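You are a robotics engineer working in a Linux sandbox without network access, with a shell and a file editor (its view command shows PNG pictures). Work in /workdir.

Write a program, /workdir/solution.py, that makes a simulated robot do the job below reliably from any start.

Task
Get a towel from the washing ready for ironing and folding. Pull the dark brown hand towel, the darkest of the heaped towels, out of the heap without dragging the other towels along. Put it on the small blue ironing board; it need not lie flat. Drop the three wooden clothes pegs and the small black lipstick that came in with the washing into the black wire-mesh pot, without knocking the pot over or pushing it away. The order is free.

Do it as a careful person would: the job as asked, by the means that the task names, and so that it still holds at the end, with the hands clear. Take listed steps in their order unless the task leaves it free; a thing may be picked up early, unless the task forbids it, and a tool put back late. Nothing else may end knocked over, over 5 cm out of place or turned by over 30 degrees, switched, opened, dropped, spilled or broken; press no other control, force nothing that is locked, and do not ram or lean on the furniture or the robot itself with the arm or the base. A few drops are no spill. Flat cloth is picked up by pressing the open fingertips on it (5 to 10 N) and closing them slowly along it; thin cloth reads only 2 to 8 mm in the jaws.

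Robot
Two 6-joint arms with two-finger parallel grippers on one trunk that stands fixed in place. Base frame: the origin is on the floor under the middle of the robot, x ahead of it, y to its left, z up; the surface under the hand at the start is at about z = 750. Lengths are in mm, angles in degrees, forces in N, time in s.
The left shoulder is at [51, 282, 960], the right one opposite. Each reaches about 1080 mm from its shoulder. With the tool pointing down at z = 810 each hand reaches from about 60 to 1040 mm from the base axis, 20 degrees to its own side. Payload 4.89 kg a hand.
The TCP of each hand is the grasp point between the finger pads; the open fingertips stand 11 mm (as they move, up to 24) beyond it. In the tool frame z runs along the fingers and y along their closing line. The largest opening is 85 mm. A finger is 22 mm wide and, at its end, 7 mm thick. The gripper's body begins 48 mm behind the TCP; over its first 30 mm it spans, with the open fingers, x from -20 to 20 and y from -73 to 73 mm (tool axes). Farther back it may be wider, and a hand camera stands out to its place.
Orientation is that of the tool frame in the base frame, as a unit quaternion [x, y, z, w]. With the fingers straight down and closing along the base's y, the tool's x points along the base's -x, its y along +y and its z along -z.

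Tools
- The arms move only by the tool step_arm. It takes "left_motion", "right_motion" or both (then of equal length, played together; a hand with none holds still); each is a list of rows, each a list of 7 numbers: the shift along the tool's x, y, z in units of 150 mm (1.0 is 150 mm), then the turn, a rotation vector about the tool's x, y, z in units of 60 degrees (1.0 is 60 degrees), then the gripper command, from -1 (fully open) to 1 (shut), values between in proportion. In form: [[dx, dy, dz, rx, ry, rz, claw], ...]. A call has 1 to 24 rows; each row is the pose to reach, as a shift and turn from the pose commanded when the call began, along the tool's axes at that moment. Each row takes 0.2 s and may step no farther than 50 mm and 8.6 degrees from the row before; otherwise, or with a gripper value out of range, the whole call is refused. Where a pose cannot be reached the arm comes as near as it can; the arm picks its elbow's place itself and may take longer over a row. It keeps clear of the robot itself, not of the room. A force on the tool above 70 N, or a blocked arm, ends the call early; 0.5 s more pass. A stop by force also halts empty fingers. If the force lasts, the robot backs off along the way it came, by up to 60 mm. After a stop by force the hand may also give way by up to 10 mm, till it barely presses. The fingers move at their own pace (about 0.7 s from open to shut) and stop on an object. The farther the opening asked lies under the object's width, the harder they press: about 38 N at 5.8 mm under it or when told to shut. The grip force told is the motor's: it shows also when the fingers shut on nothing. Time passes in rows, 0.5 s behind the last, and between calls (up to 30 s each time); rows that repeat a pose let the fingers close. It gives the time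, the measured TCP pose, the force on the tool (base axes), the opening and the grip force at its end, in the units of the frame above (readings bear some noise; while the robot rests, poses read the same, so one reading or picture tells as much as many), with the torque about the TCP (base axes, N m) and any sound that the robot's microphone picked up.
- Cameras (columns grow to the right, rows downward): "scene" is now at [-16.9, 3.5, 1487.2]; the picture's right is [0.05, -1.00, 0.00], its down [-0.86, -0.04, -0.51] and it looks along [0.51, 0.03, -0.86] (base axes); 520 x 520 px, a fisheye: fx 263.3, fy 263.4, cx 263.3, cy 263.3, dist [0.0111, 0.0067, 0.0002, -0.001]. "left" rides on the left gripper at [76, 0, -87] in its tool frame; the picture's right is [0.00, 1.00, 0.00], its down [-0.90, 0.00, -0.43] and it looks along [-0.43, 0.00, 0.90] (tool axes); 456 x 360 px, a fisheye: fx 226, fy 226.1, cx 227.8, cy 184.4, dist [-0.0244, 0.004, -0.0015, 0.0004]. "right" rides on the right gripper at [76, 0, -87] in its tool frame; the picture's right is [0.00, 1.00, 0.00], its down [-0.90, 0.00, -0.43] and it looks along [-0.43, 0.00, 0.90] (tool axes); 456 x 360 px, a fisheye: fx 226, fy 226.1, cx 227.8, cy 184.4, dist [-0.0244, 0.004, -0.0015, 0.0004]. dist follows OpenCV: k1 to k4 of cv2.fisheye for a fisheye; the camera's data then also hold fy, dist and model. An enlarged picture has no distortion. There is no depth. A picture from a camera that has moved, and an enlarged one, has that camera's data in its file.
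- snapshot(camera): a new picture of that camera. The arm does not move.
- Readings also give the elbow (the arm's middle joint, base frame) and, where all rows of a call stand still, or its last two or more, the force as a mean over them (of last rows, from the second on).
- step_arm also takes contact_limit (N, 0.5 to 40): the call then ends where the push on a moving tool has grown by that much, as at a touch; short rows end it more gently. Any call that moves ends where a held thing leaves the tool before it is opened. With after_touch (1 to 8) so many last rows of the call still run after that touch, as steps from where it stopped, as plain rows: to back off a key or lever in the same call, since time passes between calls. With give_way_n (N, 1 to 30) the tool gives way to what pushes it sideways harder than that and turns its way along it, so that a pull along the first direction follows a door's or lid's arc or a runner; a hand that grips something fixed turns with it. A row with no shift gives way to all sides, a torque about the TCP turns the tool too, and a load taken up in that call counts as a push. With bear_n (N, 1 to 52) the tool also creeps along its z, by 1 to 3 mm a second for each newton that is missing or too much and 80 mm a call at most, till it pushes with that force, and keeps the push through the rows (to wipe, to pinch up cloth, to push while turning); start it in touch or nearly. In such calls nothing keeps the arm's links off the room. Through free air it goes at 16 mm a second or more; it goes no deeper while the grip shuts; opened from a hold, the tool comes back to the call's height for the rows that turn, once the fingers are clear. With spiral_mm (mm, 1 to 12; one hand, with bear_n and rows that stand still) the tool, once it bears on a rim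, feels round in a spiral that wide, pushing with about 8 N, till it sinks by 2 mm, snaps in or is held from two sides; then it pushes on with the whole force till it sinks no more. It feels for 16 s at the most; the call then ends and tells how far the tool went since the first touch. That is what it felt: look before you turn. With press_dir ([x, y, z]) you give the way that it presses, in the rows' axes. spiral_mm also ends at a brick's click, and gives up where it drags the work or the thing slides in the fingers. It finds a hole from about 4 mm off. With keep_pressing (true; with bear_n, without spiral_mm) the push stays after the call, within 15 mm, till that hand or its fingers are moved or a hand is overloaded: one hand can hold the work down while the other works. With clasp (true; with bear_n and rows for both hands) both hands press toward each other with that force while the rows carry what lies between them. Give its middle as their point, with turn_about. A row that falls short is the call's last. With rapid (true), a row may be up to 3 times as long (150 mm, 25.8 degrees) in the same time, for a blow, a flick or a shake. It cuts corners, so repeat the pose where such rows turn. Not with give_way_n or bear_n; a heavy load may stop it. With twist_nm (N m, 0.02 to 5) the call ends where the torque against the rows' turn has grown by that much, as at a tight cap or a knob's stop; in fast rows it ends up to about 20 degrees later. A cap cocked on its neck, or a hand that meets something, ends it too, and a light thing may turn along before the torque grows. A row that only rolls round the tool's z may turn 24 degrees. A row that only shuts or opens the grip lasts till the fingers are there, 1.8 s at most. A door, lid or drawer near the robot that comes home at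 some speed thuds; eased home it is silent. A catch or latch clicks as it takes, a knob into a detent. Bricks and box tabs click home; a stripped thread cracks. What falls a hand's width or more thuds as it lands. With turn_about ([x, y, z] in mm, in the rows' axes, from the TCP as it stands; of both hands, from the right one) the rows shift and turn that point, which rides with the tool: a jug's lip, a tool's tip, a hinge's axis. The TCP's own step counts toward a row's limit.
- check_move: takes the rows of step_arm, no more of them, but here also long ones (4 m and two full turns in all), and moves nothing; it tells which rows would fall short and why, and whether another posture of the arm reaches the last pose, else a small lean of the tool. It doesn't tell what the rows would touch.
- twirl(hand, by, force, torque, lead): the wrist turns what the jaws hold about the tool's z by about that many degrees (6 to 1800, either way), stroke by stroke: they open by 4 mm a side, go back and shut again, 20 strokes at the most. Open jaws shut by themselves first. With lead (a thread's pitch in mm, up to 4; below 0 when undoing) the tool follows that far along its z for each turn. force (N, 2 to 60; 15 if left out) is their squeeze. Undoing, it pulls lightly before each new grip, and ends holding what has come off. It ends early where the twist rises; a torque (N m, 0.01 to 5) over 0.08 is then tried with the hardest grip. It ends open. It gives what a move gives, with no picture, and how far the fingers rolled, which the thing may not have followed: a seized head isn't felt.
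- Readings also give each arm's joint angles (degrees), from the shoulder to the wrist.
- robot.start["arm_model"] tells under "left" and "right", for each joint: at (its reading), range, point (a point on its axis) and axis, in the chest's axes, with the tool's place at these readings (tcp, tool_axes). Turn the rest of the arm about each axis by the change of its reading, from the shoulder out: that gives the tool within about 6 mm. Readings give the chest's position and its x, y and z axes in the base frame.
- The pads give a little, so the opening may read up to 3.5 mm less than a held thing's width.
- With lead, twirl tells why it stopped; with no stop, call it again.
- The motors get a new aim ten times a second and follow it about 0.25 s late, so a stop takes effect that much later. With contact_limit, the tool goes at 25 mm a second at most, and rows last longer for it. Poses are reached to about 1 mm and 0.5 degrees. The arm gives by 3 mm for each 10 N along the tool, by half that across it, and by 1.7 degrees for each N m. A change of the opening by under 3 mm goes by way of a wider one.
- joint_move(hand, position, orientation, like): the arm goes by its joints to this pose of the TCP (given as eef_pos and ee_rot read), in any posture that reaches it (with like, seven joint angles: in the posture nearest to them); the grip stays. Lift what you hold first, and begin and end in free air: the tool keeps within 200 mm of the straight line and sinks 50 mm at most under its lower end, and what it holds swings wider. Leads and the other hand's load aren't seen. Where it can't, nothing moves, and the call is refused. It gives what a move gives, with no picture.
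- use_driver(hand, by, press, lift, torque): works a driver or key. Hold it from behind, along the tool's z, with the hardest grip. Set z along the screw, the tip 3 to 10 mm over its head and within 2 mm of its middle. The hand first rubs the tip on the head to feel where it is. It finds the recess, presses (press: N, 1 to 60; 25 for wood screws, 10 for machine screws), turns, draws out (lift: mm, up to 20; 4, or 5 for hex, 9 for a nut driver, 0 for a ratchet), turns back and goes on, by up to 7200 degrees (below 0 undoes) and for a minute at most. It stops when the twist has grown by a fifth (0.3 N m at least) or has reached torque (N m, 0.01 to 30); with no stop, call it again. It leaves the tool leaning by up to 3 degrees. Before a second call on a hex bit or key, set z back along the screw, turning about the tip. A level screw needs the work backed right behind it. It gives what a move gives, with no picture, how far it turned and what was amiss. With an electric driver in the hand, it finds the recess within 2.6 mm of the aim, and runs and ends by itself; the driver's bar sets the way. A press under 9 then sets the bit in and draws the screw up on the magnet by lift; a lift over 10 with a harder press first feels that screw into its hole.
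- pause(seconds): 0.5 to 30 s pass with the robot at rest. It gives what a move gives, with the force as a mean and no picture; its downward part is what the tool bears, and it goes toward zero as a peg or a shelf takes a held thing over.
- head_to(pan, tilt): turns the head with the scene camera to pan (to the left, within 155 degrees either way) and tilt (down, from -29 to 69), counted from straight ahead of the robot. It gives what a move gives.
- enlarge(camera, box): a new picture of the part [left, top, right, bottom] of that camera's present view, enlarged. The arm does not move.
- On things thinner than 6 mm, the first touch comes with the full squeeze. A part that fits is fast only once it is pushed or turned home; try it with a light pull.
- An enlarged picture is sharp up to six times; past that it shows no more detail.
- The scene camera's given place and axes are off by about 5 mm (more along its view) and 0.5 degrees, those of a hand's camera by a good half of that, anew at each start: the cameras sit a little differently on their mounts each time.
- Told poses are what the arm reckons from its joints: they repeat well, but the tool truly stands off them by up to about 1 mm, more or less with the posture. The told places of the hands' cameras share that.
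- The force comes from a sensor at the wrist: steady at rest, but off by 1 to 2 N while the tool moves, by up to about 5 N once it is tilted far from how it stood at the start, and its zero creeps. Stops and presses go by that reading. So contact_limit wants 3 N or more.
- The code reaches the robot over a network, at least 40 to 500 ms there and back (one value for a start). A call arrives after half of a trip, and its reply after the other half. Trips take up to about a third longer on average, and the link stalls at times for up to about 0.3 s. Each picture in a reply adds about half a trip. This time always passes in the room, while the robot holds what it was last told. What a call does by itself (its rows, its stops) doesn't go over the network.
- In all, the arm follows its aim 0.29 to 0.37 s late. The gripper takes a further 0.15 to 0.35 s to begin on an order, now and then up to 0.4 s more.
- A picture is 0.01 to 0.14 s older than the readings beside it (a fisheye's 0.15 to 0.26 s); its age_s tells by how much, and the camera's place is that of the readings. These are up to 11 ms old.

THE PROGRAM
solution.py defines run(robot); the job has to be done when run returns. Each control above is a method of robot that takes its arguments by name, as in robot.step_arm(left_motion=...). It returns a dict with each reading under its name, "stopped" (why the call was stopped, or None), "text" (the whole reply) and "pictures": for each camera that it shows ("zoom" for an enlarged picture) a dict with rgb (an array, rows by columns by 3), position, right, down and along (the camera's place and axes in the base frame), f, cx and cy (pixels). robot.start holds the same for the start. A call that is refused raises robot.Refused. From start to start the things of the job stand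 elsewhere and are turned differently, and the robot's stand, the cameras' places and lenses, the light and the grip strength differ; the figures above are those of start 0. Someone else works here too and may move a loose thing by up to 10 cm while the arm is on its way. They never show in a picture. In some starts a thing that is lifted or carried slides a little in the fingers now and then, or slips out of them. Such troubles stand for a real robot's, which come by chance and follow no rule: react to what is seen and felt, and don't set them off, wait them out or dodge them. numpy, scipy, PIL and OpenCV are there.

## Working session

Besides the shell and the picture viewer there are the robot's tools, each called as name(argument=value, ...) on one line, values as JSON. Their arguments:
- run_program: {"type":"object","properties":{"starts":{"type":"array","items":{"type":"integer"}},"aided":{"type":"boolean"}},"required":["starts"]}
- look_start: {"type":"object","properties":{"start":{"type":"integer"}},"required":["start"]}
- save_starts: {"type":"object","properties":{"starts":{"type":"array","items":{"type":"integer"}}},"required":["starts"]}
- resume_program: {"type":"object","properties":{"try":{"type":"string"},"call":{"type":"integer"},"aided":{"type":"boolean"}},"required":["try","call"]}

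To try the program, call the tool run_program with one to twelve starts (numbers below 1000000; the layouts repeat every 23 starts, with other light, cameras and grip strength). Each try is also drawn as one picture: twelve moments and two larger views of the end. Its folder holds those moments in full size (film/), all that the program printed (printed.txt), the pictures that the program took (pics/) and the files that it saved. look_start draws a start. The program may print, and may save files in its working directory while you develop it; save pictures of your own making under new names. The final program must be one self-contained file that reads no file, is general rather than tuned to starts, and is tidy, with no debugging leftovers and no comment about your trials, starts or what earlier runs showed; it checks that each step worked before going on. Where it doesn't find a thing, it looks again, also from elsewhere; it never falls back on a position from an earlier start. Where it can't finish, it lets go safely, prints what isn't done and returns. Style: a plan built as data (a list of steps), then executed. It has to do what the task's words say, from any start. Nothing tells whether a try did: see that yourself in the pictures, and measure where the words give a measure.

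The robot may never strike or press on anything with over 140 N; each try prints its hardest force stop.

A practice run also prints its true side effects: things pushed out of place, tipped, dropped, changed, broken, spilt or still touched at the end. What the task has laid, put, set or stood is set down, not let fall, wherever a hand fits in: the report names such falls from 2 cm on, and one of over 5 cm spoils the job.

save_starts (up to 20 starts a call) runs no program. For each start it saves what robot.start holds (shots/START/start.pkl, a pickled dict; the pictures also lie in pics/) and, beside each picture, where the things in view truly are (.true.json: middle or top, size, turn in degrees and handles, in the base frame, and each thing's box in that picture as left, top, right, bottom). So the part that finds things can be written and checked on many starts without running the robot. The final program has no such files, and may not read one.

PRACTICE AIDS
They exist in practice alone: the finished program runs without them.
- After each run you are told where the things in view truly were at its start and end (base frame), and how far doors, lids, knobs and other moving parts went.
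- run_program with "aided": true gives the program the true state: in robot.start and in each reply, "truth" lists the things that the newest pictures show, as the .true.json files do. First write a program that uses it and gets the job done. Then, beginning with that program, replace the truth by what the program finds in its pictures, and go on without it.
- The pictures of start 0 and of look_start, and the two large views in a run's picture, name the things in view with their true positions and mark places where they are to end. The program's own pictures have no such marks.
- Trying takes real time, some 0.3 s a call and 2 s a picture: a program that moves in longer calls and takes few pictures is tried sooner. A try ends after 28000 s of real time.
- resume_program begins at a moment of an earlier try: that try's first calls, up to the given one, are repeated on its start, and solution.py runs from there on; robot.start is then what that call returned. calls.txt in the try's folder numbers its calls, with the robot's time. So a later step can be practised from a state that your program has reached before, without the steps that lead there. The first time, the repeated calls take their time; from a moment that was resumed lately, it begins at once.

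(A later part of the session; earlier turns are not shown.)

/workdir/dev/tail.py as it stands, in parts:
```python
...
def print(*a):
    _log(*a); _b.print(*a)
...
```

View /workdir/v/ends.png

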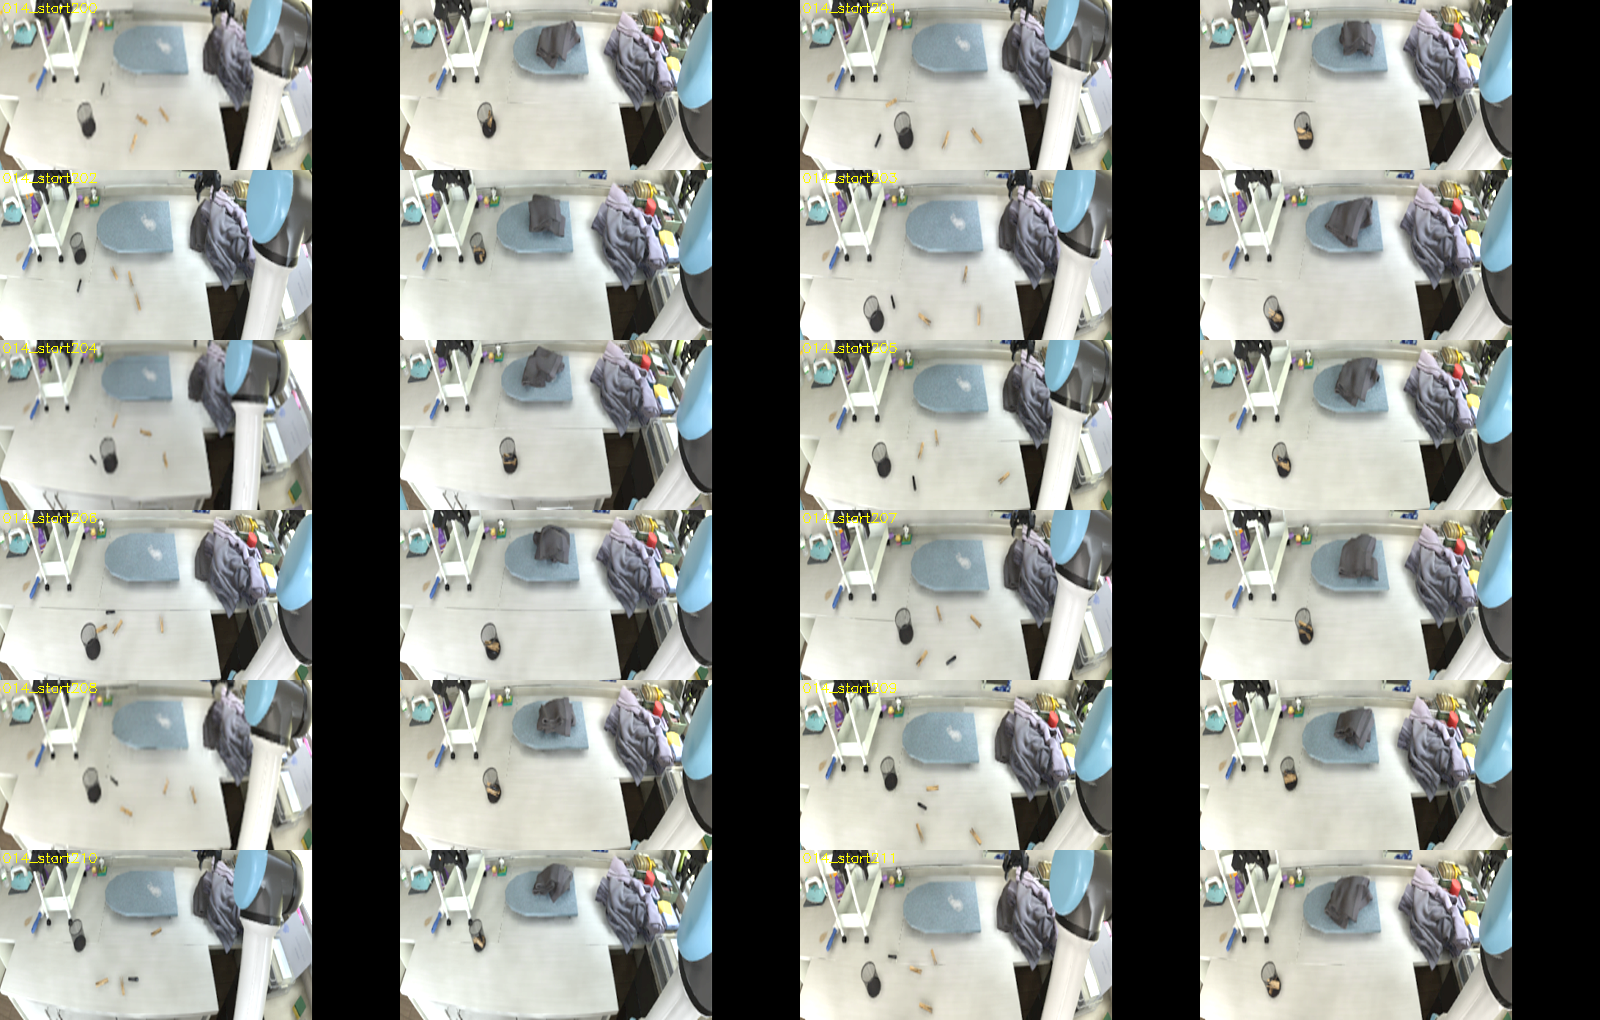

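```bash
cd /workdir && for s in 206 209 211; do echo "== $s"; cat runs/014_start$s/printed.txt; ls runs/014_start$s; ls runs/014_start$s/pics | tr '\n' ' ' | sed 's/[0-9_a-z]*\.json//g'; echo; done; python3 -c "print([(s,s%23) for s in range(212,223)])"
```

```text
== 206
Setback in the step to drop lipstick 1 of 1 into the pot: the fingers did not shut on it.
The job is done.
calls.txt
film
film.png
pics
printed.txt
solution.py
 000_left.png  000_right.png  000_scene.png  005_scene.png  006_zoom.png  008_scene.png  009_right.png  011_scene.png  012_zoom.png  015_left.png  017_left.png  029_left.png  033_left.png  039_scene.png  040_zoom.png  044_left.png  046_left.png  060_left.png  064_left.png  070_scene.png  071_zoom.png  075_left.png  077_left.png  090_left.png  094_left.png  100_scene.png  101_zoom.png  103_left.png  105_left.png  117_scene.png  118_zoom.png  121_left.png  123_left.png  136_left.png  139_left.png  145_scene.png  146_zoom.png  148_left.png  151_right.png  167_scene.png  178_scene.png  179_zoom.png 
== 209
Setback in the step to drop lipstick 1 of 1 into the pot: it slipped out of the fingers.
Setback in the step to drop lipstick 1 of 1 into the pot: it is not where it was seen.
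The job is done.
calls.txt
film
film.png
pics
printed.txt
solution.py
 000_left.png  000_right.png  000_scene.png  005_scene.png  006_zoom.png  008_scene.png  009_right.png  011_scene.png  012_zoom.png  014_left.png  017_left.png  028_left.png  032_left.png  038_scene.png  039_zoom.png  042_left.png  044_left.png  056_left.png  060_left.png  066_scene.png  067_zoom.png  069_left.png  072_left.png  082_left.png  085_left.png  092_scene.png  093_zoom.png  095_left.png  097_left.png  110_scene.png  111_zoom.png  113_left.png  115_left.png  118_left.png  120_scene.png  121_zoom.png  123_left.png  125_left.png  129_left.png  131_left.png  143_left.png  146_left.png  152_scene.png  153_zoom.png  155_left.png  158_right.png  173_scene.png  184_scene.png  185_zoom.png 
== 211
Setback in the step to drop lipstick 1 of 1 into the pot: the fingers did not shut on it.
The job is done.
calls.txt
film
film.png
pics
printed.txt
solution.py
 000_left.png  000_right.png  000_scene.png  005_scene.png  006_zoom.png  009_scene.png  010_right.png  012_scene.png  013_zoom.png  016_left.png  018_left.png  031_left.png  035_left.png  041_scene.png  042_zoom.png  045_left.png  047_left.png  060_left.png  064_left.png  070_scene.png  071_zoom.png  073_left.png  076_left.png  087_left.png  091_left.png  097_scene.png  098_zoom.png  100_left.png  103_left.png  114_scene.png  115_zoom.png  117_left.png  119_left.png  123_left.png  125_left.png  137_left.png  140_left.png  146_scene.png  147_zoom.png  149_left.png  152_right.png  168_scene.png  179_scene.png  180_zoom.png 
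[(212, 5), (213, 6), (214, 7), (215, 8), (216, 9), (217, 10), (218, 11), (219, 12), (220, 13), (221, 14), (222, 15)]
```

run_program(starts=[212,213,214,215,216,217,218,219,220,221,222])

```text
start 212: the program ran to its end; ended at 220 s after 127 calls; force stops 0; side effects: none; picture: runs/015_start212/film.png
truly, at the start (base frame, mm): dark brown hand towel middle [838.0, -451.0, 763.0], its own corners [[921.0, -584.0, 753.0], [636.0, -484.0, 754.0], [686.0, -533.0, 754.0], [900.0, -609.0, 759.0]], 27% lying open; table ironing board top [820.0, 10.0, 800.0], turned -90.0 degrees; clothes peg middle [408.0, -1.0, 755.0], turned 19.0 degrees; pen pot middle [495.0, 449.0, 799.0], turned 92.0 degrees; clothes peg middle [537.0, -24.0, 755.0], turned -102.0 degrees; clothes peg middle [597.0, -24.0, 755.0], turned 109.0 degrees; black lipstick middle [636.0, 216.0, 757.0], turned -97.0 degrees; clothes peg jaw middle [530.0, -17.0, 755.0], turned to -0.0 degrees (shut 0.0, open 17.0); clothes peg jaw middle [405.0, -10.0, 755.0], turned to -0.0 degrees (shut 0.0, open 17.0); clothes peg jaw middle [606.0, -27.0, 755.0], turned to -0.0 degrees (shut 0.0, open 17.0); trolley castor middle [657.0, 533.0, 778.0], turned to 0.0 degrees (shut 0.0, open 360.0); trolley wheel middle [652.0, 533.0, 765.0], turned to 0.0 degrees (shut 0.0, open 360.0)
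truly, at the end (base frame, mm): dark brown hand towel middle [839.0, -13.0, 827.0], its own corners [[867.0, -179.0, 804.0], [700.0, -41.0, 803.0], [723.0, -64.0, 805.0], [896.0, -125.0, 806.0]], 21% lying open; table ironing board top [820.0, 10.0, 800.0], turned -90.0 degrees; pen pot middle [495.0, 449.0, 799.0], turned 92.0 degrees; clothes peg middle [492.0, 449.0, 781.0], turned 105.0 degrees; clothes peg middle [501.0, 444.0, 791.0], turned 48.0 degrees; black lipstick middle [476.0, 455.0, 775.0], turned 74.0 degrees; clear box lid middle [403.0, -788.0, 833.0], turned to -0.0 degrees (shut 0.0, open 100.0); clothes peg jaw middle [491.0, 445.0, 791.0], turned to -0.0 degrees (shut 0.0, open 17.0); black brush case middle [408.0, -710.0, 788.0], turned -90.0 degrees; clothes peg jaw middle [501.0, 445.0, 779.0], turned to -0.0 degrees (shut 0.0, open 17.0); clothes peg jaw middle [490.0, 454.0, 772.0], turned to -0.0 degrees (shut 0.0, open 17.0); grey make-up box middle [408.0, -774.0, 786.0], turned -90.0 degrees; clear storage box middle [405.0, -788.0, 790.0], turned -90.0 degrees
truly, parts that move: clothes peg jaw turns from 0 (shut) to 17 (open) degrees: -0 at the start, -0 to -0 on the way, -0 at the end; clothes peg jaw turns from 0 (shut) to 17 (open) degrees: -0 at the start, -0 to -0 on the way, -0 at the end; clothes peg jaw turns from 0 (shut) to 17 (open) degrees: -0 at the start, -0 to -0 on the way, -0 at the end; trolley castor turns from 0 (shut) to 360 (open) degrees: 0 at the start, 0 to 0 on the way, 0 at the end; trolley wheel turns from 0 (shut) to 360 (open) degrees: 0 at the start, 0 to 0 on the way, 0 at the end; clear box lid turns from 0 (shut) to 100 (open) degrees: -0 at the start, -0 to -0 on the way, -0 at the end; clothes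 peg jaw turns from 0 (shut) to 17 (open) degrees: -0 at the start, -0 to -0 on the way, -0 at the end; top white drawer unit drawer slides from 0 (shut) to 475 (open) mm: 0 at the start, 0 to 0 on the way, 0 at the end
The job is done.

start 213: the program ran to its end; ended at 239 s after 126 calls; force stops 0; side effects: none; picture: runs/015_start213/film.png
truly, at the start (base frame, mm): dark brown hand towel middle [938.0, -501.0, 763.0], its own corners [[1021.0, -634.0, 753.0], [736.0, -534.0, 754.0], [786.0, -584.0, 754.0], [999.0, -659.0, 759.0]], 27% lying open; table ironing board top [920.0, -40.0, 800.0], turned -90.0 degrees; clothes peg middle [604.0, 32.0, 755.0], turned 105.0 degrees; pen pot middle [562.0, 364.0, 799.0], turned -106.0 degrees; clothes peg middle [718.0, 18.0, 755.0], turned 8.0 degrees; clothes peg middle [550.0, -137.0, 755.0], turned -32.0 degrees; black lipstick middle [698.0, 194.0, 757.0], turned 59.0 degrees; clothes peg jaw middle [541.0, -141.0, 755.0], turned to -0.0 degrees (shut 0.0, open 17.0); clothes peg jaw middle [612.0, 29.0, 755.0], turned to -0.0 degrees (shut 0.0, open 17.0); clothes peg jaw middle [714.0, 10.0, 755.0], turned to -0.0 degrees (shut 0.0, open 17.0)
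truly, at the end (base frame, mm): dark brown hand towel middle [953.0, -57.0, 835.0], its own corners [[926.0, -56.0, 803.0], [856.0, -174.0, 804.0], [900.0, -173.0, 816.0], [964.0, -112.0, 804.0]], 16% lying open; table ironing board top [920.0, -40.0, 800.0], turned -90.0 degrees; clothes peg middle [560.0, 364.0, 791.0], turned 93.0 degrees; pen pot middle [562.0, 364.0, 799.0], turned -106.0 degrees; clothes peg middle [556.0, 365.0, 770.0], turned -92.0 degrees; black lipstick middle [559.0, 357.0, 802.0], turned -100.0 degrees; clothes peg jaw middle [568.0, 359.0, 789.0], turned to -0.0 degrees (shut 0.0, open 17.0); clothes peg jaw middle [560.0, 370.0, 782.0], turned to -0.0 degrees (shut 0.0, open 17.0); clear box lid middle [503.0, -838.0, 833.0], turned to -0.0 degrees (shut 0.0, open 100.0); black brush case middle [508.0, -760.0, 788.0], turned -90.0 degrees; grey make-up box middle [508.0, -824.0, 786.0], turned -90.0 degrees
truly, parts that move: clothes peg jaw turns from 0 (shut) to 17 (open) degrees: -0 at the start, -0 to -0 on the way, -0 at the end; clothes peg jaw turns from 0 (shut) to 17 (open) degrees: -0 at the start, -0 to -0 on the way, -0 at the end; clothes peg jaw turns from 0 (shut) to 17 (open) degrees: -0 at the start, -0 to -0 on the way, -0 at the end; clothes peg jaw turns from 0 (shut) to 17 (open) degrees: -0 at the start, -0 to -0 on the way, -0 at the end; clear box lid turns from 0 (shut) to 100 (open) degrees: -0 at the start, -0 to -0 on the way, -0 at the end; top white drawer unit drawer slides from 0 (shut) to 475 (open) mm: 0 at the start, 0 to 0 on the way, 0 at the end; second white drawer unit drawer slides from 0 (shut) to 475 (open) mm: -0 at the start, -0 to -0 on the way, -0 at the end; third white drawer unit drawer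 slides from 0 (shut) to 475 (open) mm: 0 at the start, 0 to 0 on the way, 0 at the end
The job is done.

start 214: the program ran to its end; ended at 227 s after 137 calls; force stops 0; side effects: none; picture: runs/015_start214/film.png
truly, at the start (base frame, mm): dark brown hand towel middle [888.0, -451.0, 763.0], its own corners [[971.0, -584.0, 753.0], [686.0, -484.0, 754.0], [736.0, -534.0, 754.0], [949.0, -609.0, 759.0]], 27% lying open; table ironing board top [870.0, 10.0, 800.0], turned -90.0 degrees; clothes peg middle [494.0, 176.0, 755.0], turned -174.0 degrees; pen pot middle [705.0, 386.0, 799.0], turned -42.0 degrees; clothes peg middle [477.0, 204.0, 755.0], turned 179.0 degrees; clothes peg middle [459.0, -134.0, 755.0], turned -72.0 degrees; black lipstick middle [678.0, 167.0, 757.0], turned 162.0 degrees; trolley castor middle [707.0, 533.0, 778.0], turned to 0.0 degrees (shut 0.0, open 360.0); clothes peg jaw middle [450.0, -131.0, 755.0], turned to -0.0 degrees (shut 0.0, open 17.0); trolley wheel middle [702.0, 533.0, 765.0], turned to 0.0 degrees (shut 0.0, open 360.0); cream trolley middle [888.0, 625.0, 1132.0], turned -90.0 degrees; clothes peg jaw middle [483.0, 212.0, 755.0], turned to -0.0 degrees (shut 0.0, open 17.0); clothes peg jaw middle [499.0, 185.0, 755.0], turned to -0.0 degrees (shut 0.0, open 17.0)
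truly, at the end (base frame, mm): dark brown hand towel middle [885.0, 1.0, 830.0], its own corners [[908.0, -165.0, 806.0], [749.0, -8.0, 804.0], [793.0, -80.0, 804.0], [943.0, -104.0, 823.0]], 19% lying open; table ironing board top [870.0, 10.0, 800.0], turned -90.0 degrees; clothes peg middle [699.0, 382.0, 781.0], turned 113.0 degrees; pen pot middle [705.0, 386.0, 799.0], turned -42.0 degrees; clothes peg middle [715.0, 387.0, 782.0], turned 117.0 degrees; clothes peg middle [701.0, 386.0, 768.0], turned -72.0 degrees; black lipstick middle [705.0, 378.0, 793.0], turned 70.0 degrees; clear box lid middle [453.0, -788.0, 833.0], turned to -0.0 degrees (shut 0.0, open 100.0); black brush case middle [458.0, -710.0, 788.0], turned -90.0 degrees; grey make-up box middle [458.0, -774.0, 786.0], turned -90.0 degrees; clear storage box middle [455.0, -788.0, 790.0], turned -90.0 degrees
truly, parts that move: trolley castor turns from 0 (shut) to 360 (open) degrees: 0 at the start, 0 to 0 on the way, 0 at the end; clothes peg jaw turns from 0 (shut) to 17 (open) degrees: -0 at the start, -0 to -0 on the way, -0 at the end; trolley wheel turns from 0 (shut) to 360 (open) degrees: 0 at the start, 0 to 0 on the way, 0 at the end; clothes peg jaw turns from 0 (shut) to 17 (open) degrees: -0 at the start, -0 to -0 on the way, -0 at the end; clothes peg jaw turns from 0 (shut) to 17 (open) degrees: -0 at the start, -0 to -0 on the way, -0 at the end; clear box lid turns from 0 (shut) to 100 (open) degrees: -0 at the start, -0 to -0 on the way, -0 at the end; top white drawer unit drawer slides from 0 (shut) to 475 (open) mm: 0 at the start, 0 to 0 on the way, 0 at the end; second white drawer unit drawer slides from 0 (shut) to 475 (open) mm: -0 at the start, -0 to -0 on the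 way, -0 at the end
Setback in the step to drop clothes peg 2 of 3 into the pot: it is not where it was seen.
The job is done.

start 215: the program ran to its end; ended at 216 s after 127 calls; force stops 0; side effects: none; picture: runs/015_start215/film.png
truly, at the start (base frame, mm): dark brown hand towel middle [938.0, -501.0, 763.0], its own corners [[1021.0, -634.0, 753.0], [736.0, -534.0, 754.0], [786.0, -583.0, 754.0], [1000.0, -659.0, 759.0]], 27% lying open; table ironing board top [920.0, -40.0, 800.0], turned -90.0 degrees; clothes peg middle [609.0, -189.0, 755.0], turned -143.0 degrees; pen pot middle [525.0, 162.0, 799.0], turned -61.0 degrees; clothes peg middle [610.0, -70.0, 755.0], turned -143.0 degrees; clothes peg middle [510.0, -61.0, 755.0], turned 101.0 degrees; black lipstick middle [630.0, 310.0, 757.0], turned 105.0 degrees; clothes peg jaw middle [609.0, -179.0, 755.0], turned to -0.0 degrees (shut 0.0, open 17.0); clothes peg jaw middle [519.0, -65.0, 755.0], turned to -0.0 degrees (shut 0.0, open 17.0); clothes peg jaw middle [610.0, -60.0, 755.0], turned to -0.0 degrees (shut 0.0, open 17.0); slate grey hand towel middle [816.0, -573.0, 816.0], its own corners [[970.0, -529.0, 837.0], [618.0, -546.0, 735.0], [659.0, -687.0, 819.0], [989.0, -715.0, 753.0]], 26% lying open
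truly, at the end (base frame, mm): dark brown hand towel middle [957.0, -73.0, 829.0], its own corners [[993.0, -159.0, 803.0], [843.0, -142.0, 804.0], [913.0, -155.0, 820.0], [976.0, -218.0, 804.0]], 19% lying open; clothes peg middle [528.0, 151.0, 776.0], turned 16.0 degrees; pen pot middle [525.0, 162.0, 799.0], turned -61.0 degrees; clothes peg middle [532.0, 166.0, 775.0], turned 129.0 degrees; clothes peg middle [520.0, 159.0, 791.0], turned 54.0 degrees; black lipstick middle [510.0, 154.0, 799.0], turned 118.0 degrees; clear box lid middle [503.0, -838.0, 833.0], turned to -0.0 degrees (shut 0.0, open 100.0); black brush case middle [508.0, -760.0, 788.0], turned -90.0 degrees; grey make-up box middle [508.0, -824.0, 786.0], turned -90.0 degrees; clothes peg jaw middle [524.0, 152.0, 788.0], turned to -0.0 degrees (shut 0.0, open 17.0)
truly, parts that move: clothes peg jaw turns from 0 (shut) to 17 (open) degrees: -0 at the start, -0 to -0 on the way, -0 at the end; clothes peg jaw turns from 0 (shut) to 17 (open) degrees: -0 at the start, -0 to -0 on the way, -0 at the end; clothes peg jaw turns from 0 (shut) to 17 (open) degrees: -0 at the start, -0 to -0 on the way, -0 at the end; clear box lid turns from 0 (shut) to 100 (open) degrees: -0 at the start, -0 to -0 on the way, -0 at the end; clothes peg jaw turns from 0 (shut) to 17 (open) degrees: -0 at the start, -0 to -0 on the way, -0 at the end; top white drawer unit drawer slides from 0 (shut) to 475 (open) mm: 0 at the start, 0 to 0 on the way, 0 at the end; second white drawer unit drawer slides from 0 (shut) to 475 (open) mm: -0 at the start, -0 to -0 on the way, -0 at the end; third white drawer unit drawer slides from 0 (shut) to 475 (open) mm: 0 at the start, 0 to 0 on the way, 0 at the end
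The job is done.

start 216: the program ran to its end; ended at 249 s after 131 calls; force stops 0; side effects: none; picture: runs/015_start216/film.png
truly, at the start (base frame, mm): dark brown hand towel middle [838.0, -451.0, 763.0], its own corners [[921.0, -584.0, 753.0], [636.0, -484.0, 754.0], [686.0, -534.0, 754.0], [899.0, -609.0, 759.0]], 27% lying open; table ironing board top [820.0, 10.0, 800.0], turned -90.0 degrees; clothes peg middle [485.0, -208.0, 755.0], turned 50.0 degrees; pen pot middle [587.0, 448.0, 799.0], turned -96.0 degrees; clothes peg middle [636.0, 260.0, 755.0], turned 68.0 degrees; clothes peg middle [573.0, 94.0, 755.0], turned 83.0 degrees; black lipstick middle [405.0, 162.0, 757.0], turned 88.0 degrees; clothes peg jaw middle [487.0, -217.0, 755.0], turned to -0.0 degrees (shut 0.0, open 17.0); clothes peg jaw middle [641.0, 252.0, 755.0], turned to -0.0 degrees (shut 0.0, open 17.0); clothes peg jaw middle [580.0, 88.0, 755.0], turned to -0.0 degrees (shut 0.0, open 17.0); cream trolley middle [838.0, 625.0, 1132.0], turned -90.0 degrees
truly, at the end (base frame, mm): dark brown hand towel middle [834.0, -4.0, 829.0], its own corners [[844.0, -123.0, 803.0], [677.0, 41.0, 804.0], [711.0, -49.0, 808.0], [890.0, -126.0, 810.0]], 21% lying open; table ironing board top [820.0, 10.0, 800.0], turned -90.0 degrees; pen pot middle [587.0, 448.0, 799.0], turned -96.0 degrees; clothes peg middle [586.0, 448.0, 780.0], turned -107.0 degrees; clothes peg middle [595.0, 448.0, 783.0], turned -106.0 degrees; black lipstick middle [573.0, 446.0, 789.0], turned -93.0 degrees; clear box lid middle [403.0, -788.0, 833.0], turned to -0.0 degrees (shut 0.0, open 100.0); black brush case middle [408.0, -710.0, 788.0], turned -90.0 degrees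; clothes peg jaw middle [593.0, 451.0, 792.0], turned to -0.0 degrees (shut 0.0, open 17.0); clothes peg jaw middle [581.0, 456.0, 780.0], turned to -0.0 degrees (shut 0.0, open 17.0); grey make-up box middle [408.0, -774.0, 786.0], turned -90.0 degrees; clear storage box middle [405.0, -788.0, 790.0], turned -90.0 degrees
truly, parts that move: clothes peg jaw turns from 0 (shut) to 17 (open) degrees: -0 at the start, -0 to -0 on the way, -0 at the end; clothes peg jaw turns from 0 (shut) to 17 (open) degrees: -0 at the start, -0 to -0 on the way, -0 at the end; clothes peg jaw turns from 0 (shut) to 17 (open) degrees: -0 at the start, -0 to -0 on the way, -0 at the end; clear box lid turns from 0 (shut) to 100 (open) degrees: -0 at the start, -0 to -0 on the way, -0 at the end; clothes peg jaw turns from 0 (shut) to 17 (open) degrees: -0 at the start, -0 to -0 on the way, -0 at the end; top white drawer unit drawer slides from 0 (shut) to 475 (open) mm: 0 at the start, 0 to 0 on the way, 0 at the end; second white drawer unit drawer slides from 0 (shut) to 475 (open) mm: -0 at the start, -0 to -0 on the way, -0 at the end; third white drawer unit drawer slides from 0 (shut) to 475 (open) mm: 0 at the start, 0 to 0 on the way, 0 at the end
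The job is done.

start 217: the program ran to its end; ended at 286 s after 156 calls; force stops 0; side effects: none; picture: runs/015_start217/film.png
truly, at the start (base frame, mm): dark brown hand towel middle [838.0, -451.0, 763.0], its own corners [[921.0, -584.0, 753.0], [636.0, -484.0, 754.0], [686.0, -534.0, 754.0], [899.0, -609.0, 759.0]], 27% lying open; table ironing board top [820.0, 10.0, 800.0], turned -90.0 degrees; clothes peg middle [418.0, 59.0, 755.0], turned 108.0 degrees; pen pot middle [646.0, 406.0, 799.0], turned 41.0 degrees; clothes peg middle [554.0, 68.0, 755.0], turned 38.0 degrees; clothes peg middle [567.0, -28.0, 755.0], turned 0.0 degrees; black lipstick middle [605.0, 261.0, 757.0], turned -106.0 degrees; cream trolley middle [838.0, 625.0, 1132.0], turned -90.0 degrees; slate grey hand towel middle [716.0, -523.0, 816.0], its own corners [[870.0, -479.0, 837.0], [518.0, -496.0, 735.0], [559.0, -637.0, 819.0], [889.0, -665.0, 753.0]], 26% lying open; trolley castor middle [657.0, 533.0, 778.0], turned to 0.0 degrees (shut 0.0, open 360.0); trolley wheel middle [652.0, 533.0, 765.0], turned to 0.0 degrees (shut 0.0, open 360.0); clothes peg jaw middle [554.0, 58.0, 755.0], turned to -0.0 degrees (shut 0.0, open 17.0); table ironing board middle [820.0, 60.0, 775.0], turned -90.0 degrees; dark mauve bath towel middle [743.0, -594.0, 792.0], its own corners [[925.0, -470.0, 778.0], [585.0, -736.0, 753.0], [528.0, -659.0, 808.0], [856.0, -391.0, 849.0]], 11% lying open; clothes peg jaw middle [561.0, -35.0, 755.0], turned to -0.0 degrees (shut 0.0, open 17.0)
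truly, at the end (base frame, mm): dark brown hand towel middle [819.0, 4.0, 827.0], its own corners [[865.0, -108.0, 804.0], [678.0, -46.0, 804.0], [678.0, -16.0, 811.0], [897.0, -123.0, 804.0]], 20% lying open; table ironing board top [820.0, 10.0, 800.0], turned -90.0 degrees; clothes peg middle [642.0, 404.0, 791.0], turned 100.0 degrees; pen pot middle [646.0, 406.0, 799.0], turned 41.0 degrees; clothes peg middle [640.0, 407.0, 780.0], turned -99.0 degrees; clothes peg middle [649.0, 406.0, 774.0], turned -91.0 degrees; black lipstick middle [755.0, 305.0, 757.0], turned 7.0 degrees; clear box lid middle [403.0, -788.0, 833.0], turned to -0.0 degrees (shut 0.0, open 100.0); black brush case middle [408.0, -710.0, 788.0], turned -90.0 degrees; clothes peg jaw middle [650.0, 400.0, 788.0], turned to -0.0 degrees (shut 0.0, open 17.0); grey make-up box middle [408.0, -774.0, 786.0], turned -90.0 degrees; clothes peg jaw middle [637.0, 415.0, 777.0], turned to -0.0 degrees (shut 0.0, open 17.0); clear storage box middle [405.0, -788.0, 790.0], turned -90.0 degrees
truly, parts that move: trolley castor turns from 0 (shut) to 360 (open) degrees: 0 at the start, 0 to 0 on the way, 0 at the end; trolley wheel turns from 0 (shut) to 360 (open) degrees: 0 at the start, 0 to 0 on the way, 0 at the end; clothes peg jaw turns from 0 (shut) to 17 (open) degrees: -0 at the start, -0 to -0 on the way, -0 at the end; clothes peg jaw turns from 0 (shut) to 17 (open) degrees: -0 at the start, -0 to -0 on the way, -0 at the end; clear box lid turns from 0 (shut) to 100 (open) degrees: -0 at the start, -0 to -0 on the way, -0 at the end; clothes peg jaw turns from 0 (shut) to 17 (open) degrees: -0 at the start, -0 to -0 on the way, -0 at the end; clothes peg jaw turns from 0 (shut) to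 17 (open) degrees: -0 at the start, -0 to -0 on the way, -0 at the end; top white drawer unit drawer slides from 0 (shut) to 475 (open) mm: 0 at the start, 0 to 0 on the way, 0 at the end
Setback in the step to drop lipstick 1 of 1 into the pot: it slipped out of the fingers.
Setback in the step to drop lipstick 1 of 1 into the pot: the fingers did not come down on the counter beside it.
Setback in the step to drop lipstick 1 of 1 into the pot: the fingers did not come down on the counter beside it.
Setback in the step to drop lipstick 1 of 1 into the pot: the fingers did not come down on the counter beside it.
Setback in the step to drop lipstick 1 of 1 into the pot: the fingers did not come down on the counter beside it.
Not done: drop lipstick 1 of 1 into the pot.

start 218: the program ran to its end; ended at 238 s after 127 calls; force stops 0; side effects: none; picture: runs/015_start218/film.png
truly, at the start (base frame, mm): dark brown hand towel middle [938.0, -401.0, 763.0], its own corners [[1021.0, -534.0, 753.0], [736.0, -434.0, 754.0], [786.0, -484.0, 754.0], [999.0, -559.0, 759.0]], 27% lying open; table ironing board top [920.0, 60.0, 800.0], turned -90.0 degrees; clothes peg middle [500.0, -24.0, 755.0], turned 46.0 degrees; pen pot middle [517.0, 460.0, 799.0], turned -155.0 degrees; clothes peg middle [643.0, 42.0, 755.0], turned -23.0 degrees; clothes peg middle [556.0, -142.0, 755.0], turned 170.0 degrees; black lipstick middle [676.0, 389.0, 757.0], turned 147.0 degrees; clothes peg jaw middle [563.0, -135.0, 755.0], turned to -0.0 degrees (shut 0.0, open 17.0); clothes peg jaw middle [502.0, -33.0, 755.0], turned to -0.0 degrees (shut 0.0, open 17.0); clothes peg jaw middle [635.0, 37.0, 755.0], turned to -0.0 degrees (shut 0.0, open 17.0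)
truly, at the end (base frame, mm): dark brown hand towel middle [963.0, 73.0, 831.0], its own corners [[971.0, -82.0, 806.0], [855.0, 67.0, 803.0], [896.0, -15.0, 828.0], [1009.0, -60.0, 808.0]], 19% lying open; table ironing board top [920.0, 60.0, 800.0], turned -90.0 degrees; clothes peg middle [513.0, 460.0, 794.0], turned -89.0 degrees; pen pot middle [517.0, 460.0, 799.0], turned -155.0 degrees; clothes peg middle [523.0, 461.0, 782.0], turned -91.0 degrees; clothes peg middle [515.0, 456.0, 770.0], turned 158.0 degrees; black lipstick middle [536.0, 465.0, 774.0], turned 105.0 degrees; clear box lid middle [503.0, -738.0, 833.0], turned to -0.0 degrees (shut 0.0, open 100.0); black brush case middle [508.0, -660.0, 788.0], turned -90.0 degrees; clothes peg jaw middle [508.0, 467.0, 790.0], turned to -0.0 degrees (shut 0.0, open 17.0); grey make-up box middle [508.0, -724.0, 786.0], turned -90.0 degrees; clothes peg jaw middle [516.0, 466.0, 785.0], turned to -0.0 degrees (shut 0.0, open 17.0); clear storage box middle [505.0, -738.0, 790.0], turned -90.0 degrees; clothes peg jaw middle [523.0, 461.0, 768.0], turned to -0.0 degrees (shut 0.0, open 17.0); face towel carton middle [511.0, -802.0, 789.0], turned -90.0 degrees
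truly, parts that move: clothes peg jaw turns from 0 (shut) to 17 (open) degrees: -0 at the start, -0 to -0 on the way, -0 at the end; clothes peg jaw turns from 0 (shut) to 17 (open) degrees: -0 at the start, -0 to -0 on the way, -0 at the end; clothes peg jaw turns from 0 (shut) to 17 (open) degrees: -0 at the start, -0 to -0 on the way, -0 at the end; clear box lid turns from 0 (shut) to 100 (open) degrees: -0 at the start, -0 to -0 on the way, -0 at the end; clothes peg jaw turns from 0 (shut) to 17 (open) degrees: -0 at the start, -0 to -0 on the way, -0 at the end; top white drawer unit drawer slides from 0 (shut) to 475 (open) mm: 0 at the start, 0 to 0 on the way, 0 at the end; second white drawer unit drawer slides from 0 (shut) to 475 (open) mm: -0 at the start, -0 to -0 on the way, -0 at the end; third white drawer unit drawer slides from 0 (shut) to 475 (open) mm: 0 at the start, 0 to 0 on the way, 0 at the end
The job is done.

start 219: the program ran to its end; ended at 220 s after 127 calls; force stops 0; side effects: none; picture: runs/015_start219/film.png
truly, at the start (base frame, mm): dark brown hand towel middle [838.0, -401.0, 763.0], its own corners [[921.0, -534.0, 753.0], [636.0, -434.0, 754.0], [686.0, -483.0, 754.0], [900.0, -559.0, 759.0]], 27% lying open; table ironing board top [820.0, 60.0, 800.0], turned -90.0 degrees; clothes peg middle [546.0, -206.0, 755.0], turned -22.0 degrees; pen pot middle [584.0, 397.0, 799.0], turned 96.0 degrees; clothes peg middle [523.0, 63.0, 755.0], turned 135.0 degrees; clothes peg middle [507.0, 315.0, 755.0], turned -27.0 degrees; black lipstick middle [396.0, 282.0, 757.0], turned -71.0 degrees; clothes peg jaw middle [498.0, 311.0, 755.0], turned to -0.0 degrees (shut 0.0, open 17.0); clothes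 peg jaw middle [538.0, -211.0, 755.0], turned to -0.0 degrees (shut 0.0, open 17.0); cream trolley middle [838.0, 675.0, 1132.0], turned -90.0 degrees; clothes peg jaw middle [533.0, 65.0, 755.0], turned to -0.0 degrees (shut 0.0, open 17.0)
truly, at the end (base frame, mm): dark brown hand towel middle [833.0, 52.0, 826.0], its own corners [[801.0, -14.0, 803.0], [713.0, -63.0, 803.0], [719.0, -26.0, 855.0], [881.0, -54.0, 806.0]], 20% lying open; table ironing board top [820.0, 60.0, 800.0], turned -90.0 degrees; clothes peg middle [584.0, 397.0, 773.0], turned -69.0 degrees; pen pot middle [584.0, 397.0, 799.0], turned 96.0 degrees; clothes peg middle [581.0, 396.0, 782.0], turned 94.0 degrees; clothes peg middle [583.0, 398.0, 793.0], turned -95.0 degrees; black lipstick middle [576.0, 392.0, 803.0], turned -88.0 degrees; clear box lid middle [403.0, -738.0, 833.0], turned to -0.0 degrees (shut 0.0, open 100.0); clothes peg jaw middle [576.0, 404.0, 794.0], turned to -0.0 degrees (shut 0.0, open 17.0); black brush case middle [408.0, -660.0, 788.0], turned -90.0 degrees; grey make-up box middle [408.0, -724.0, 786.0], turned -90.0 degrees; clothes peg jaw middle [589.0, 391.0, 782.0], turned to -0.0 degrees (shut 0.0, open 17.0); clothes peg jaw middle [581.0, 404.0, 767.0], turned to -0.0 degrees (shut 0.0, open 17.0); clear storage box middle [405.0, -738.0, 790.0], turned -90.0 degrees; face towel carton middle [411.0, -802.0, 789.0], turned -90.0 degrees
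truly, parts that move: clothes peg jaw turns from 0 (shut) to 17 (open) degrees: -0 at the start, -0 to -0 on the way, -0 at the end; clothes peg jaw turns from 0 (shut) to 17 (open) degrees: -0 at the start, -0 to -0 on the way, -0 at the end; clothes peg jaw turns from 0 (shut) to 17 (open) degrees: -0 at the start, -0 to -0 on the way, -0 at the end; clear box lid turns from 0 (shut) to 100 (open) degrees: -0 at the start, -0 to -0 on the way, -0 at the end; clothes peg jaw turns from 0 (shut) to 17 (open) degrees: -0 at the start, -0 to -0 on the way, -0 at the end; top white drawer unit drawer slides from 0 (shut) to 475 (open) mm: 0 at the start, 0 to 0 on the way, 0 at the end; second white drawer unit drawer slides from 0 (shut) to 475 (open) mm: -0 at the start, -0 to -0 on the way, -0 at the end; clothes peg jaw turns from 0 (shut) to 17 (open) degrees: -0 at the start, -0 to -0 on the way, -0 at the end
The job is done.

start 220: the program ran to its end; ended at 254 s after 127 calls; force stops 0; side effects: none; picture: runs/015_start220/film.png
truly, at the start (base frame, mm): dark brown hand towel middle [938.0, -501.0, 763.0], its own corners [[1021.0, -634.0, 753.0], [736.0, -534.0, 754.0], [786.0, -584.0, 754.0], [999.0, -659.0, 759.0]], 27% lying open; table ironing board top [920.0, -40.0, 800.0], turned -90.0 degrees; clothes peg middle [720.0, -240.0, 755.0], turned 104.0 degrees; pen pot middle [470.0, 203.0, 799.0], turned -36.0 degrees; clothes peg middle [732.0, 121.0, 755.0], turned 93.0 degrees; clothes peg middle [491.0, -194.0, 755.0], turned 62.0 degrees; black lipstick middle [651.0, 318.0, 757.0], turned 121.0 degrees; clothes peg jaw middle [495.0, -203.0, 755.0], turned to -0.0 degrees (shut 0.0, open 17.0); clothes peg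 jaw middle [729.0, -244.0, 755.0], turned to -0.0 degrees (shut 0.0, open 17.0); clothes peg jaw middle [740.0, 116.0, 755.0], turned to -0.0 degrees (shut 0.0, open 17.0); trolley castor middle [757.0, 483.0, 778.0], turned to 0.0 degrees (shut 0.0, open 360.0); trolley wheel middle [752.0, 483.0, 765.0], turned to 0.0 degrees (shut 0.0, open 360.0)
truly, at the end (base frame, mm): dark brown hand towel middle [932.0, -50.0, 827.0], its own corners [[981.0, -227.0, 803.0], [804.0, -66.0, 804.0], [814.0, -79.0, 804.0], [989.0, -175.0, 806.0]], 21% lying open; clothes peg middle [474.0, 201.0, 792.0], turned 97.0 degrees; pen pot middle [470.0, 203.0, 799.0], turned -36.0 degrees; clothes peg middle [477.0, 205.0, 780.0], turned 123.0 degrees; clothes peg middle [469.0, 203.0, 774.0], turned -85.0 degrees; black lipstick middle [444.0, 210.0, 782.0], turned 29.0 degrees; clear box lid middle [503.0, -838.0, 833.0], turned to -0.0 degrees (shut 0.0, open 100.0); black brush case middle [508.0, -760.0, 788.0], turned -90.0 degrees; clothes peg jaw middle [482.0, 198.0, 788.0], turned to -0.0 degrees (shut 0.0, open 17.0); clothes peg jaw middle [484.0, 206.0, 774.0], turned to -0.0 degrees (shut 0.0, open 17.0); clothes peg jaw middle [466.0, 210.0, 768.0], turned to -0.0 degrees (shut 0.0, open 17.0); grey make-up box middle [508.0, -824.0, 786.0], turned -90.0 degrees
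truly, parts that move: clothes peg jaw turns from 0 (shut) to 17 (open) degrees: -0 at the start, -0 to -0 on the way, -0 at the end; clothes peg jaw turns from 0 (shut) to 17 (open) degrees: -0 at the start, -0 to -0 on the way, -0 at the end; clothes peg jaw turns from 0 (shut) to 17 (open) degrees: -0 at the start, -0 to -0 on the way, -0 at the end; trolley castor turns from 0 (shut) to 360 (open) degrees: 0 at the start, 0 to 0 on the way, 0 at the end; trolley wheel turns from 0 (shut) to 360 (open) degrees: 0 at the start, 0 to 0 on the way, 0 at the end; clothes peg jaw turns from 0 (shut) to 17 (open) degrees: -0 at the start, -0 to -0 on the way, -0 at the end; clear box lid turns from 0 (shut) to 100 (open) degrees: -0 at the start, -0 to -0 on the way, -0 at the end; top white drawer unit drawer slides from 0 (shut) to 475 (open) mm: 0 at the start, 0 to 0 on the way, 0 at the end
The job is done.

start 221: the program ran to its end; ended at 245 s after 126 calls; force stops 0; side effects: none; picture: runs/015_start221/film.png
truly, at the start (base frame, mm): dark brown hand towel middle [938.0, -401.0, 763.0], its own corners [[1021.0, -534.0, 753.0], [736.0, -434.0, 754.0], [786.0, -484.0, 754.0], [999.0, -559.0, 759.0]], 27% lying open; table ironing board top [920.0, 60.0, 800.0], turned -90.0 degrees; clothes peg middle [659.0, 176.0, 755.0], turned -82.0 degrees; pen pot middle [618.0, 318.0, 799.0], turned 118.0 degrees; clothes peg middle [715.0, 27.0, 755.0], turned -60.0 degrees; clothes peg middle [566.0, -93.0, 755.0], turned 122.0 degrees; black lipstick middle [574.0, 186.0, 757.0], turned -123.0 degrees; clothes peg jaw middle [575.0, -94.0, 755.0], turned to -0.0 degrees (shut 0.0, open 17.0); clothes peg jaw middle [650.0, 181.0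, 755.0], turned to -0.0 degrees (shut 0.0, open 17.0)
truly, at the end (base frame, mm): dark brown hand towel middle [956.0, 78.0, 824.0], its own corners [[971.0, -84.0, 804.0], [829.0, 27.0, 804.0], [832.0, 45.0, 811.0], [1015.0, -79.0, 806.0]], 22% lying open; table ironing board top [920.0, 60.0, 800.0], turned -90.0 degrees; clothes peg middle [625.0, 305.0, 778.0], turned -152.0 degrees; pen pot middle [618.0, 318.0, 799.0], turned 118.0 degrees; clothes peg middle [628.0, 323.0, 794.0], turned -75.0 degrees; clothes peg middle [619.0, 320.0, 773.0], turned -123.0 degrees; black lipstick middle [608.0, 328.0, 761.0], turned -126.0 degrees; clear box lid middle [503.0, -738.0, 833.0], turned to -0.0 degrees (shut 0.0, open 100.0); black brush case middle [508.0, -660.0, 788.0], turned -90.0 degrees; clothes peg jaw middle [621.0, 324.0, 800.0], turned to -0.0 degrees (shut 0.0, open 17.0); grey make-up box middle [508.0, -724.0, 786.0], turned -90.0 degrees; clear storage box middle [505.0, -738.0, 790.0], turned -90.0 degrees; clothes peg jaw middle [628.0, 314.0, 778.0], turned to -0.0 degrees (shut 0.0, open 17.0); face towel carton middle [511.0, -802.0, 789.0], turned -90.0 degrees; clothes peg jaw middle [621.0, 323.0, 764.0], turned to -0.0 degrees (shut 0.0, open 17.0)
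truly, parts that move: clothes peg jaw turns from 0 (shut) to 17 (open) degrees: -0 at the start, -0 to -0 on the way, -0 at the end; clothes peg jaw turns from 0 (shut) to 17 (open) degrees: -0 at the start, -0 to -0 on the way, -0 at the end; clear box lid turns from 0 (shut) to 100 (open) degrees: -0 at the start, -0 to -0 on the way, -0 at the end; clothes peg jaw turns from 0 (shut) to 17 (open) degrees: -0 at the start, -0 to -0 on the way, -0 at the end; clothes peg jaw turns from 0 (shut) to 17 (open) degrees: -0 at the start, -0 to -0 on the way, -0 at the end; top white drawer unit drawer slides from 0 (shut) to 475 (open) mm: 0 at the start, 0 to 0 on the way, 0 at the end; second white drawer unit drawer slides from 0 (shut) to 475 (open) mm: -0 at the start, -0 to -0 on the way, -0 at the end; third white drawer unit drawer slides from 0 (shut) to 475 (open) mm: 0 at the start, 0 to 0 on the way, 0 at the end
The job is done.

start 222: the program ran to its end; ended at 232 s after 127 calls; force stops 0; side effects: none; picture: runs/015_start222/film.png
truly, at the start (base frame, mm): dark brown hand towel middle [888.0, -451.0, 763.0], its own corners [[971.0, -584.0, 753.0], [686.0, -484.0, 754.0], [736.0, -533.0, 754.0], [950.0, -609.0, 759.0]], 27% lying open; table ironing board top [870.0, 10.0, 800.0], turned -90.0 degrees; clothes peg middle [662.0, 37.0, 755.0], turned -160.0 degrees; pen pot middle [674.0, 387.0, 799.0], turned -116.0 degrees; clothes peg middle [424.0, 147.0, 755.0], turned -154.0 degrees; clothes peg middle [446.0, 278.0, 755.0], turned -156.0 degrees; black lipstick middle [432.0, 383.0, 757.0], turned 148.0 degrees; clothes peg jaw middle [448.0, 287.0, 755.0], turned to -0.0 degrees (shut 0.0, open 17.0); clothes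 peg jaw middle [425.0, 156.0, 755.0], turned to -0.0 degrees (shut 0.0, open 17.0); clothes peg jaw middle [665.0, 46.0, 755.0], turned to -0.0 degrees (shut 0.0, open 17.0)
truly, at the end (base frame, mm): dark brown hand towel middle [883.0, -21.0, 830.0], its own corners [[897.0, -176.0, 805.0], [756.0, -56.0, 804.0], [790.0, -80.0, 816.0], [946.0, -161.0, 804.0]], 19% lying open; clothes peg middle [659.0, 376.0, 790.0], turned -171.0 degrees; pen pot middle [674.0, 387.0, 799.0], turned -116.0 degrees; clothes peg middle [679.0, 384.0, 784.0], turned 77.0 degrees; clothes peg middle [673.0, 386.0, 769.0], turned 141.0 degrees; black lipstick middle [676.0, 379.0, 794.0], turned 139.0 degrees; clear box lid middle [453.0, -788.0, 833.0], turned to -0.0 degrees (shut 0.0, open 100.0); black brush case middle [458.0, -710.0, 788.0], turned -90.0 degrees; grey make-up box middle [458.0, -774.0, 786.0], turned -90.0 degrees; clothes peg jaw middle [653.0, 375.0, 783.0], turned to -0.0 degrees (shut 0.0, open 17.0); clear storage box middle [455.0, -788.0, 790.0], turned -90.0 degrees; clothes peg jaw middle [677.0, 381.0, 776.0], turned to -0.0 degrees (shut 0.0, open 17.0)
truly, parts that move: clothes peg jaw turns from 0 (shut) to 17 (open) degrees: -0 at the start, -0 to -0 on the way, -0 at the end; clothes peg jaw turns from 0 (shut) to 17 (open) degrees: -0 at the start, -0 to -0 on the way, -0 at the end; clothes peg jaw turns from 0 (shut) to 17 (open) degrees: -0 at the start, -0 to -0 on the way, -0 at the end; clear box lid turns from 0 (shut) to 100 (open) degrees: -0 at the start, -0 to -0 on the way, -0 at the end; clothes peg jaw turns from 0 (shut) to 17 (open) degrees: -0 at the start, -0 to -0 on the way, -0 at the end; top white drawer unit drawer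 slides from 0 (shut) to 475 (open) mm: 0 at the start, 0 to 0 on the way, 0 at the end; second white drawer unit drawer slides from 0 (shut) to 475 (open) mm: -0 at the start, -0 to -0 on the way, -0 at the end; third white drawer unit drawer slides from 0 (shut) to 475 (open) mm: 0 at the start, 0 to 0 on the way, 0 at the end
The job is done.
```

View /workdir/runs/015_start217/film.png

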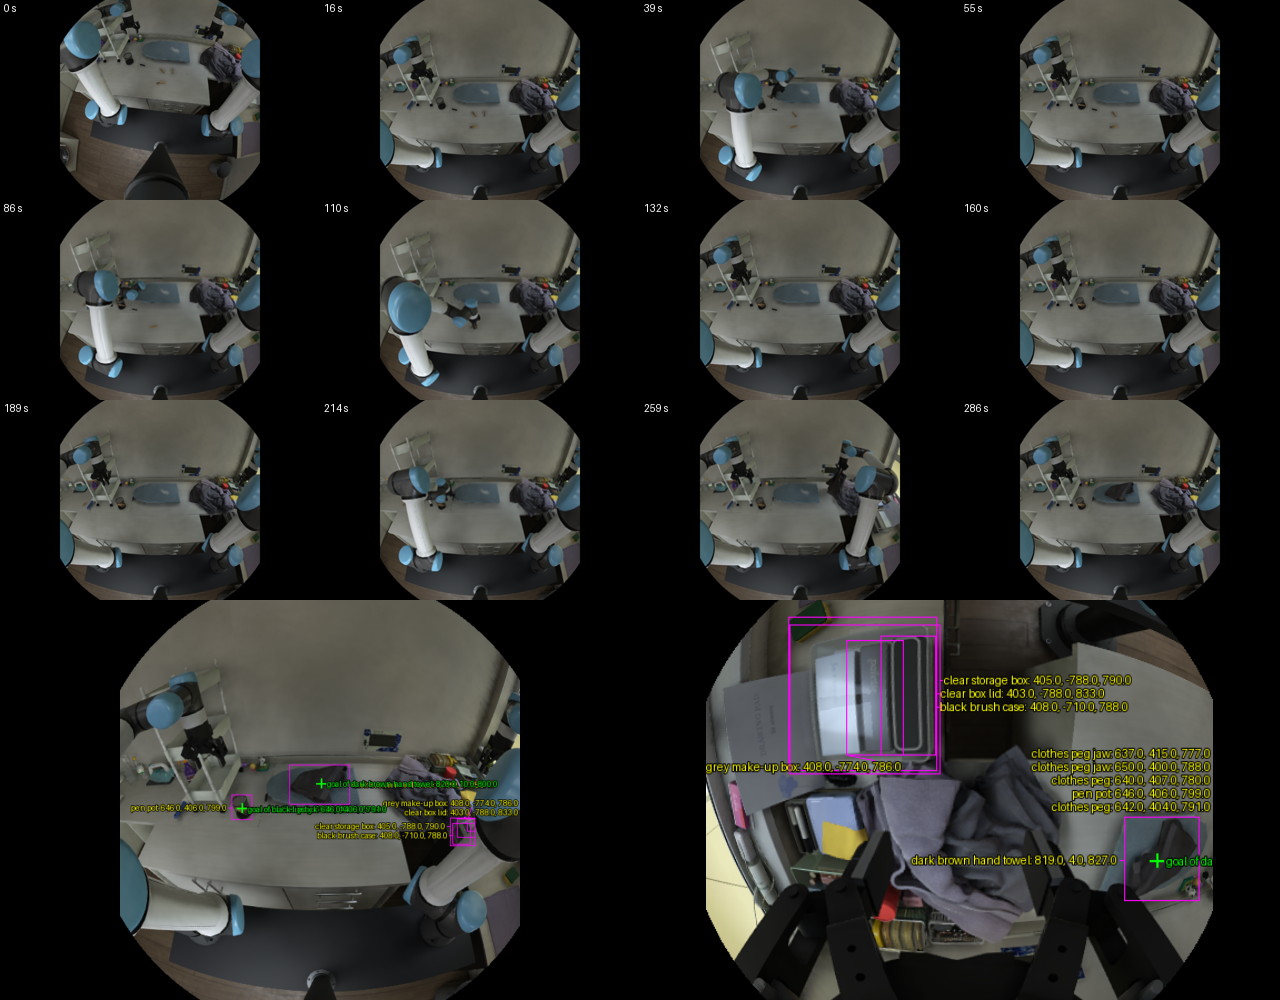

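```bash
cd /workdir && cut -c1-170 runs/015_start217/calls.txt | sed -n 78,140p; ls runs/015_start217/pics/*.png | xargs -n1 basename | tr '\n' ' '
```

```text
78 136.7 s snapshot
79 138.8 s step_arm
80 139.1 s snapshot
81 140.6 s step_arm
82 143.5 s step_arm
83 146.3 s step_arm
84 147.6 s step_arm
85 149.6 s step_arm
86 151.3 s step_arm
87 155.7 s step_arm
88 157.4 s step_arm
89 160.0 s step_arm
90 160.3 s snapshot
91 160.7 s enlarge
92 164.6 s step_arm
93 164.8 s snapshot
94 167.0 s step_arm
95 167.2 s snapshot
96 168.8 s step_arm
97 170.5 s step_arm
98 174.2 s step_arm
99 174.4 s snapshot
100 174.9 s enlarge
101 178.8 s step_arm
102 179.0 s snapshot
103 181.2 s step_arm
104 181.4 s snapshot
105 183.0 s step_arm
106 184.8 s step_arm
107 188.6 s step_arm
108 189.0 s snapshot
109 189.5 s enlarge
110 193.4 s step_arm
111 193.7 s snapshot
112 196.0 s step_arm
113 196.2 s snapshot
114 197.8 s step_arm
115 199.7 s step_arm
116 203.3 s step_arm
117 203.5 s snapshot
118 204.0 s enlarge
119 208.0 s step_arm
120 208.3 s snapshot
121 210.7 s step_arm
122 210.9 s snapshot
123 212.5 s step_arm
124 214.3 s step_arm
125 218.0 s step_arm
126 218.2 s snapshot
127 218.7 s enlarge
128 223.3 s step_arm
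129 223.6 s snapshot
130 227.5 s step_arm
131 231.6 s step_arm
132 231.8 s snapshot
133 234.2 s step_arm
134 238.2 s step_arm
135 241.3 s step_arm
136 244.8 s step_arm
137 247.7 s step_arm
138 249.9 s step_arm
139 251.8 s step_arm
140 254.9 s step_arm
000_left.png 000_right.png 000_scene.png 005_scene.png 006_zoom.png 008_scene.png 009_right.png 011_scene.png 012_zoom.png 014_left.png 017_left.png 029_left.png 033_left.png 039_scene.png 040_zoom.png 042_left.png 045_left.png 056_left.png 060_left.png 066_scene.png 067_zoom.png 069_left.png 072_left.png 082_left.png 085_left.png 092_scene.png 093_zoom.png 095_left.png 097_left.png 110_scene.png 111_zoom.png 113_left.png 115_left.png 120_scene.png 121_zoom.png 123_left.png 125_left.png 130_scene.png 131_zoom.png 133_left.png 135_left.png 140_scene.png 141_zoom.png 143_left.png 145_left.png 150_scene.png 151_zoom.png 153_left.png 157_right.png 172_scene.png 183_scene.png 184_zoom.png 
```

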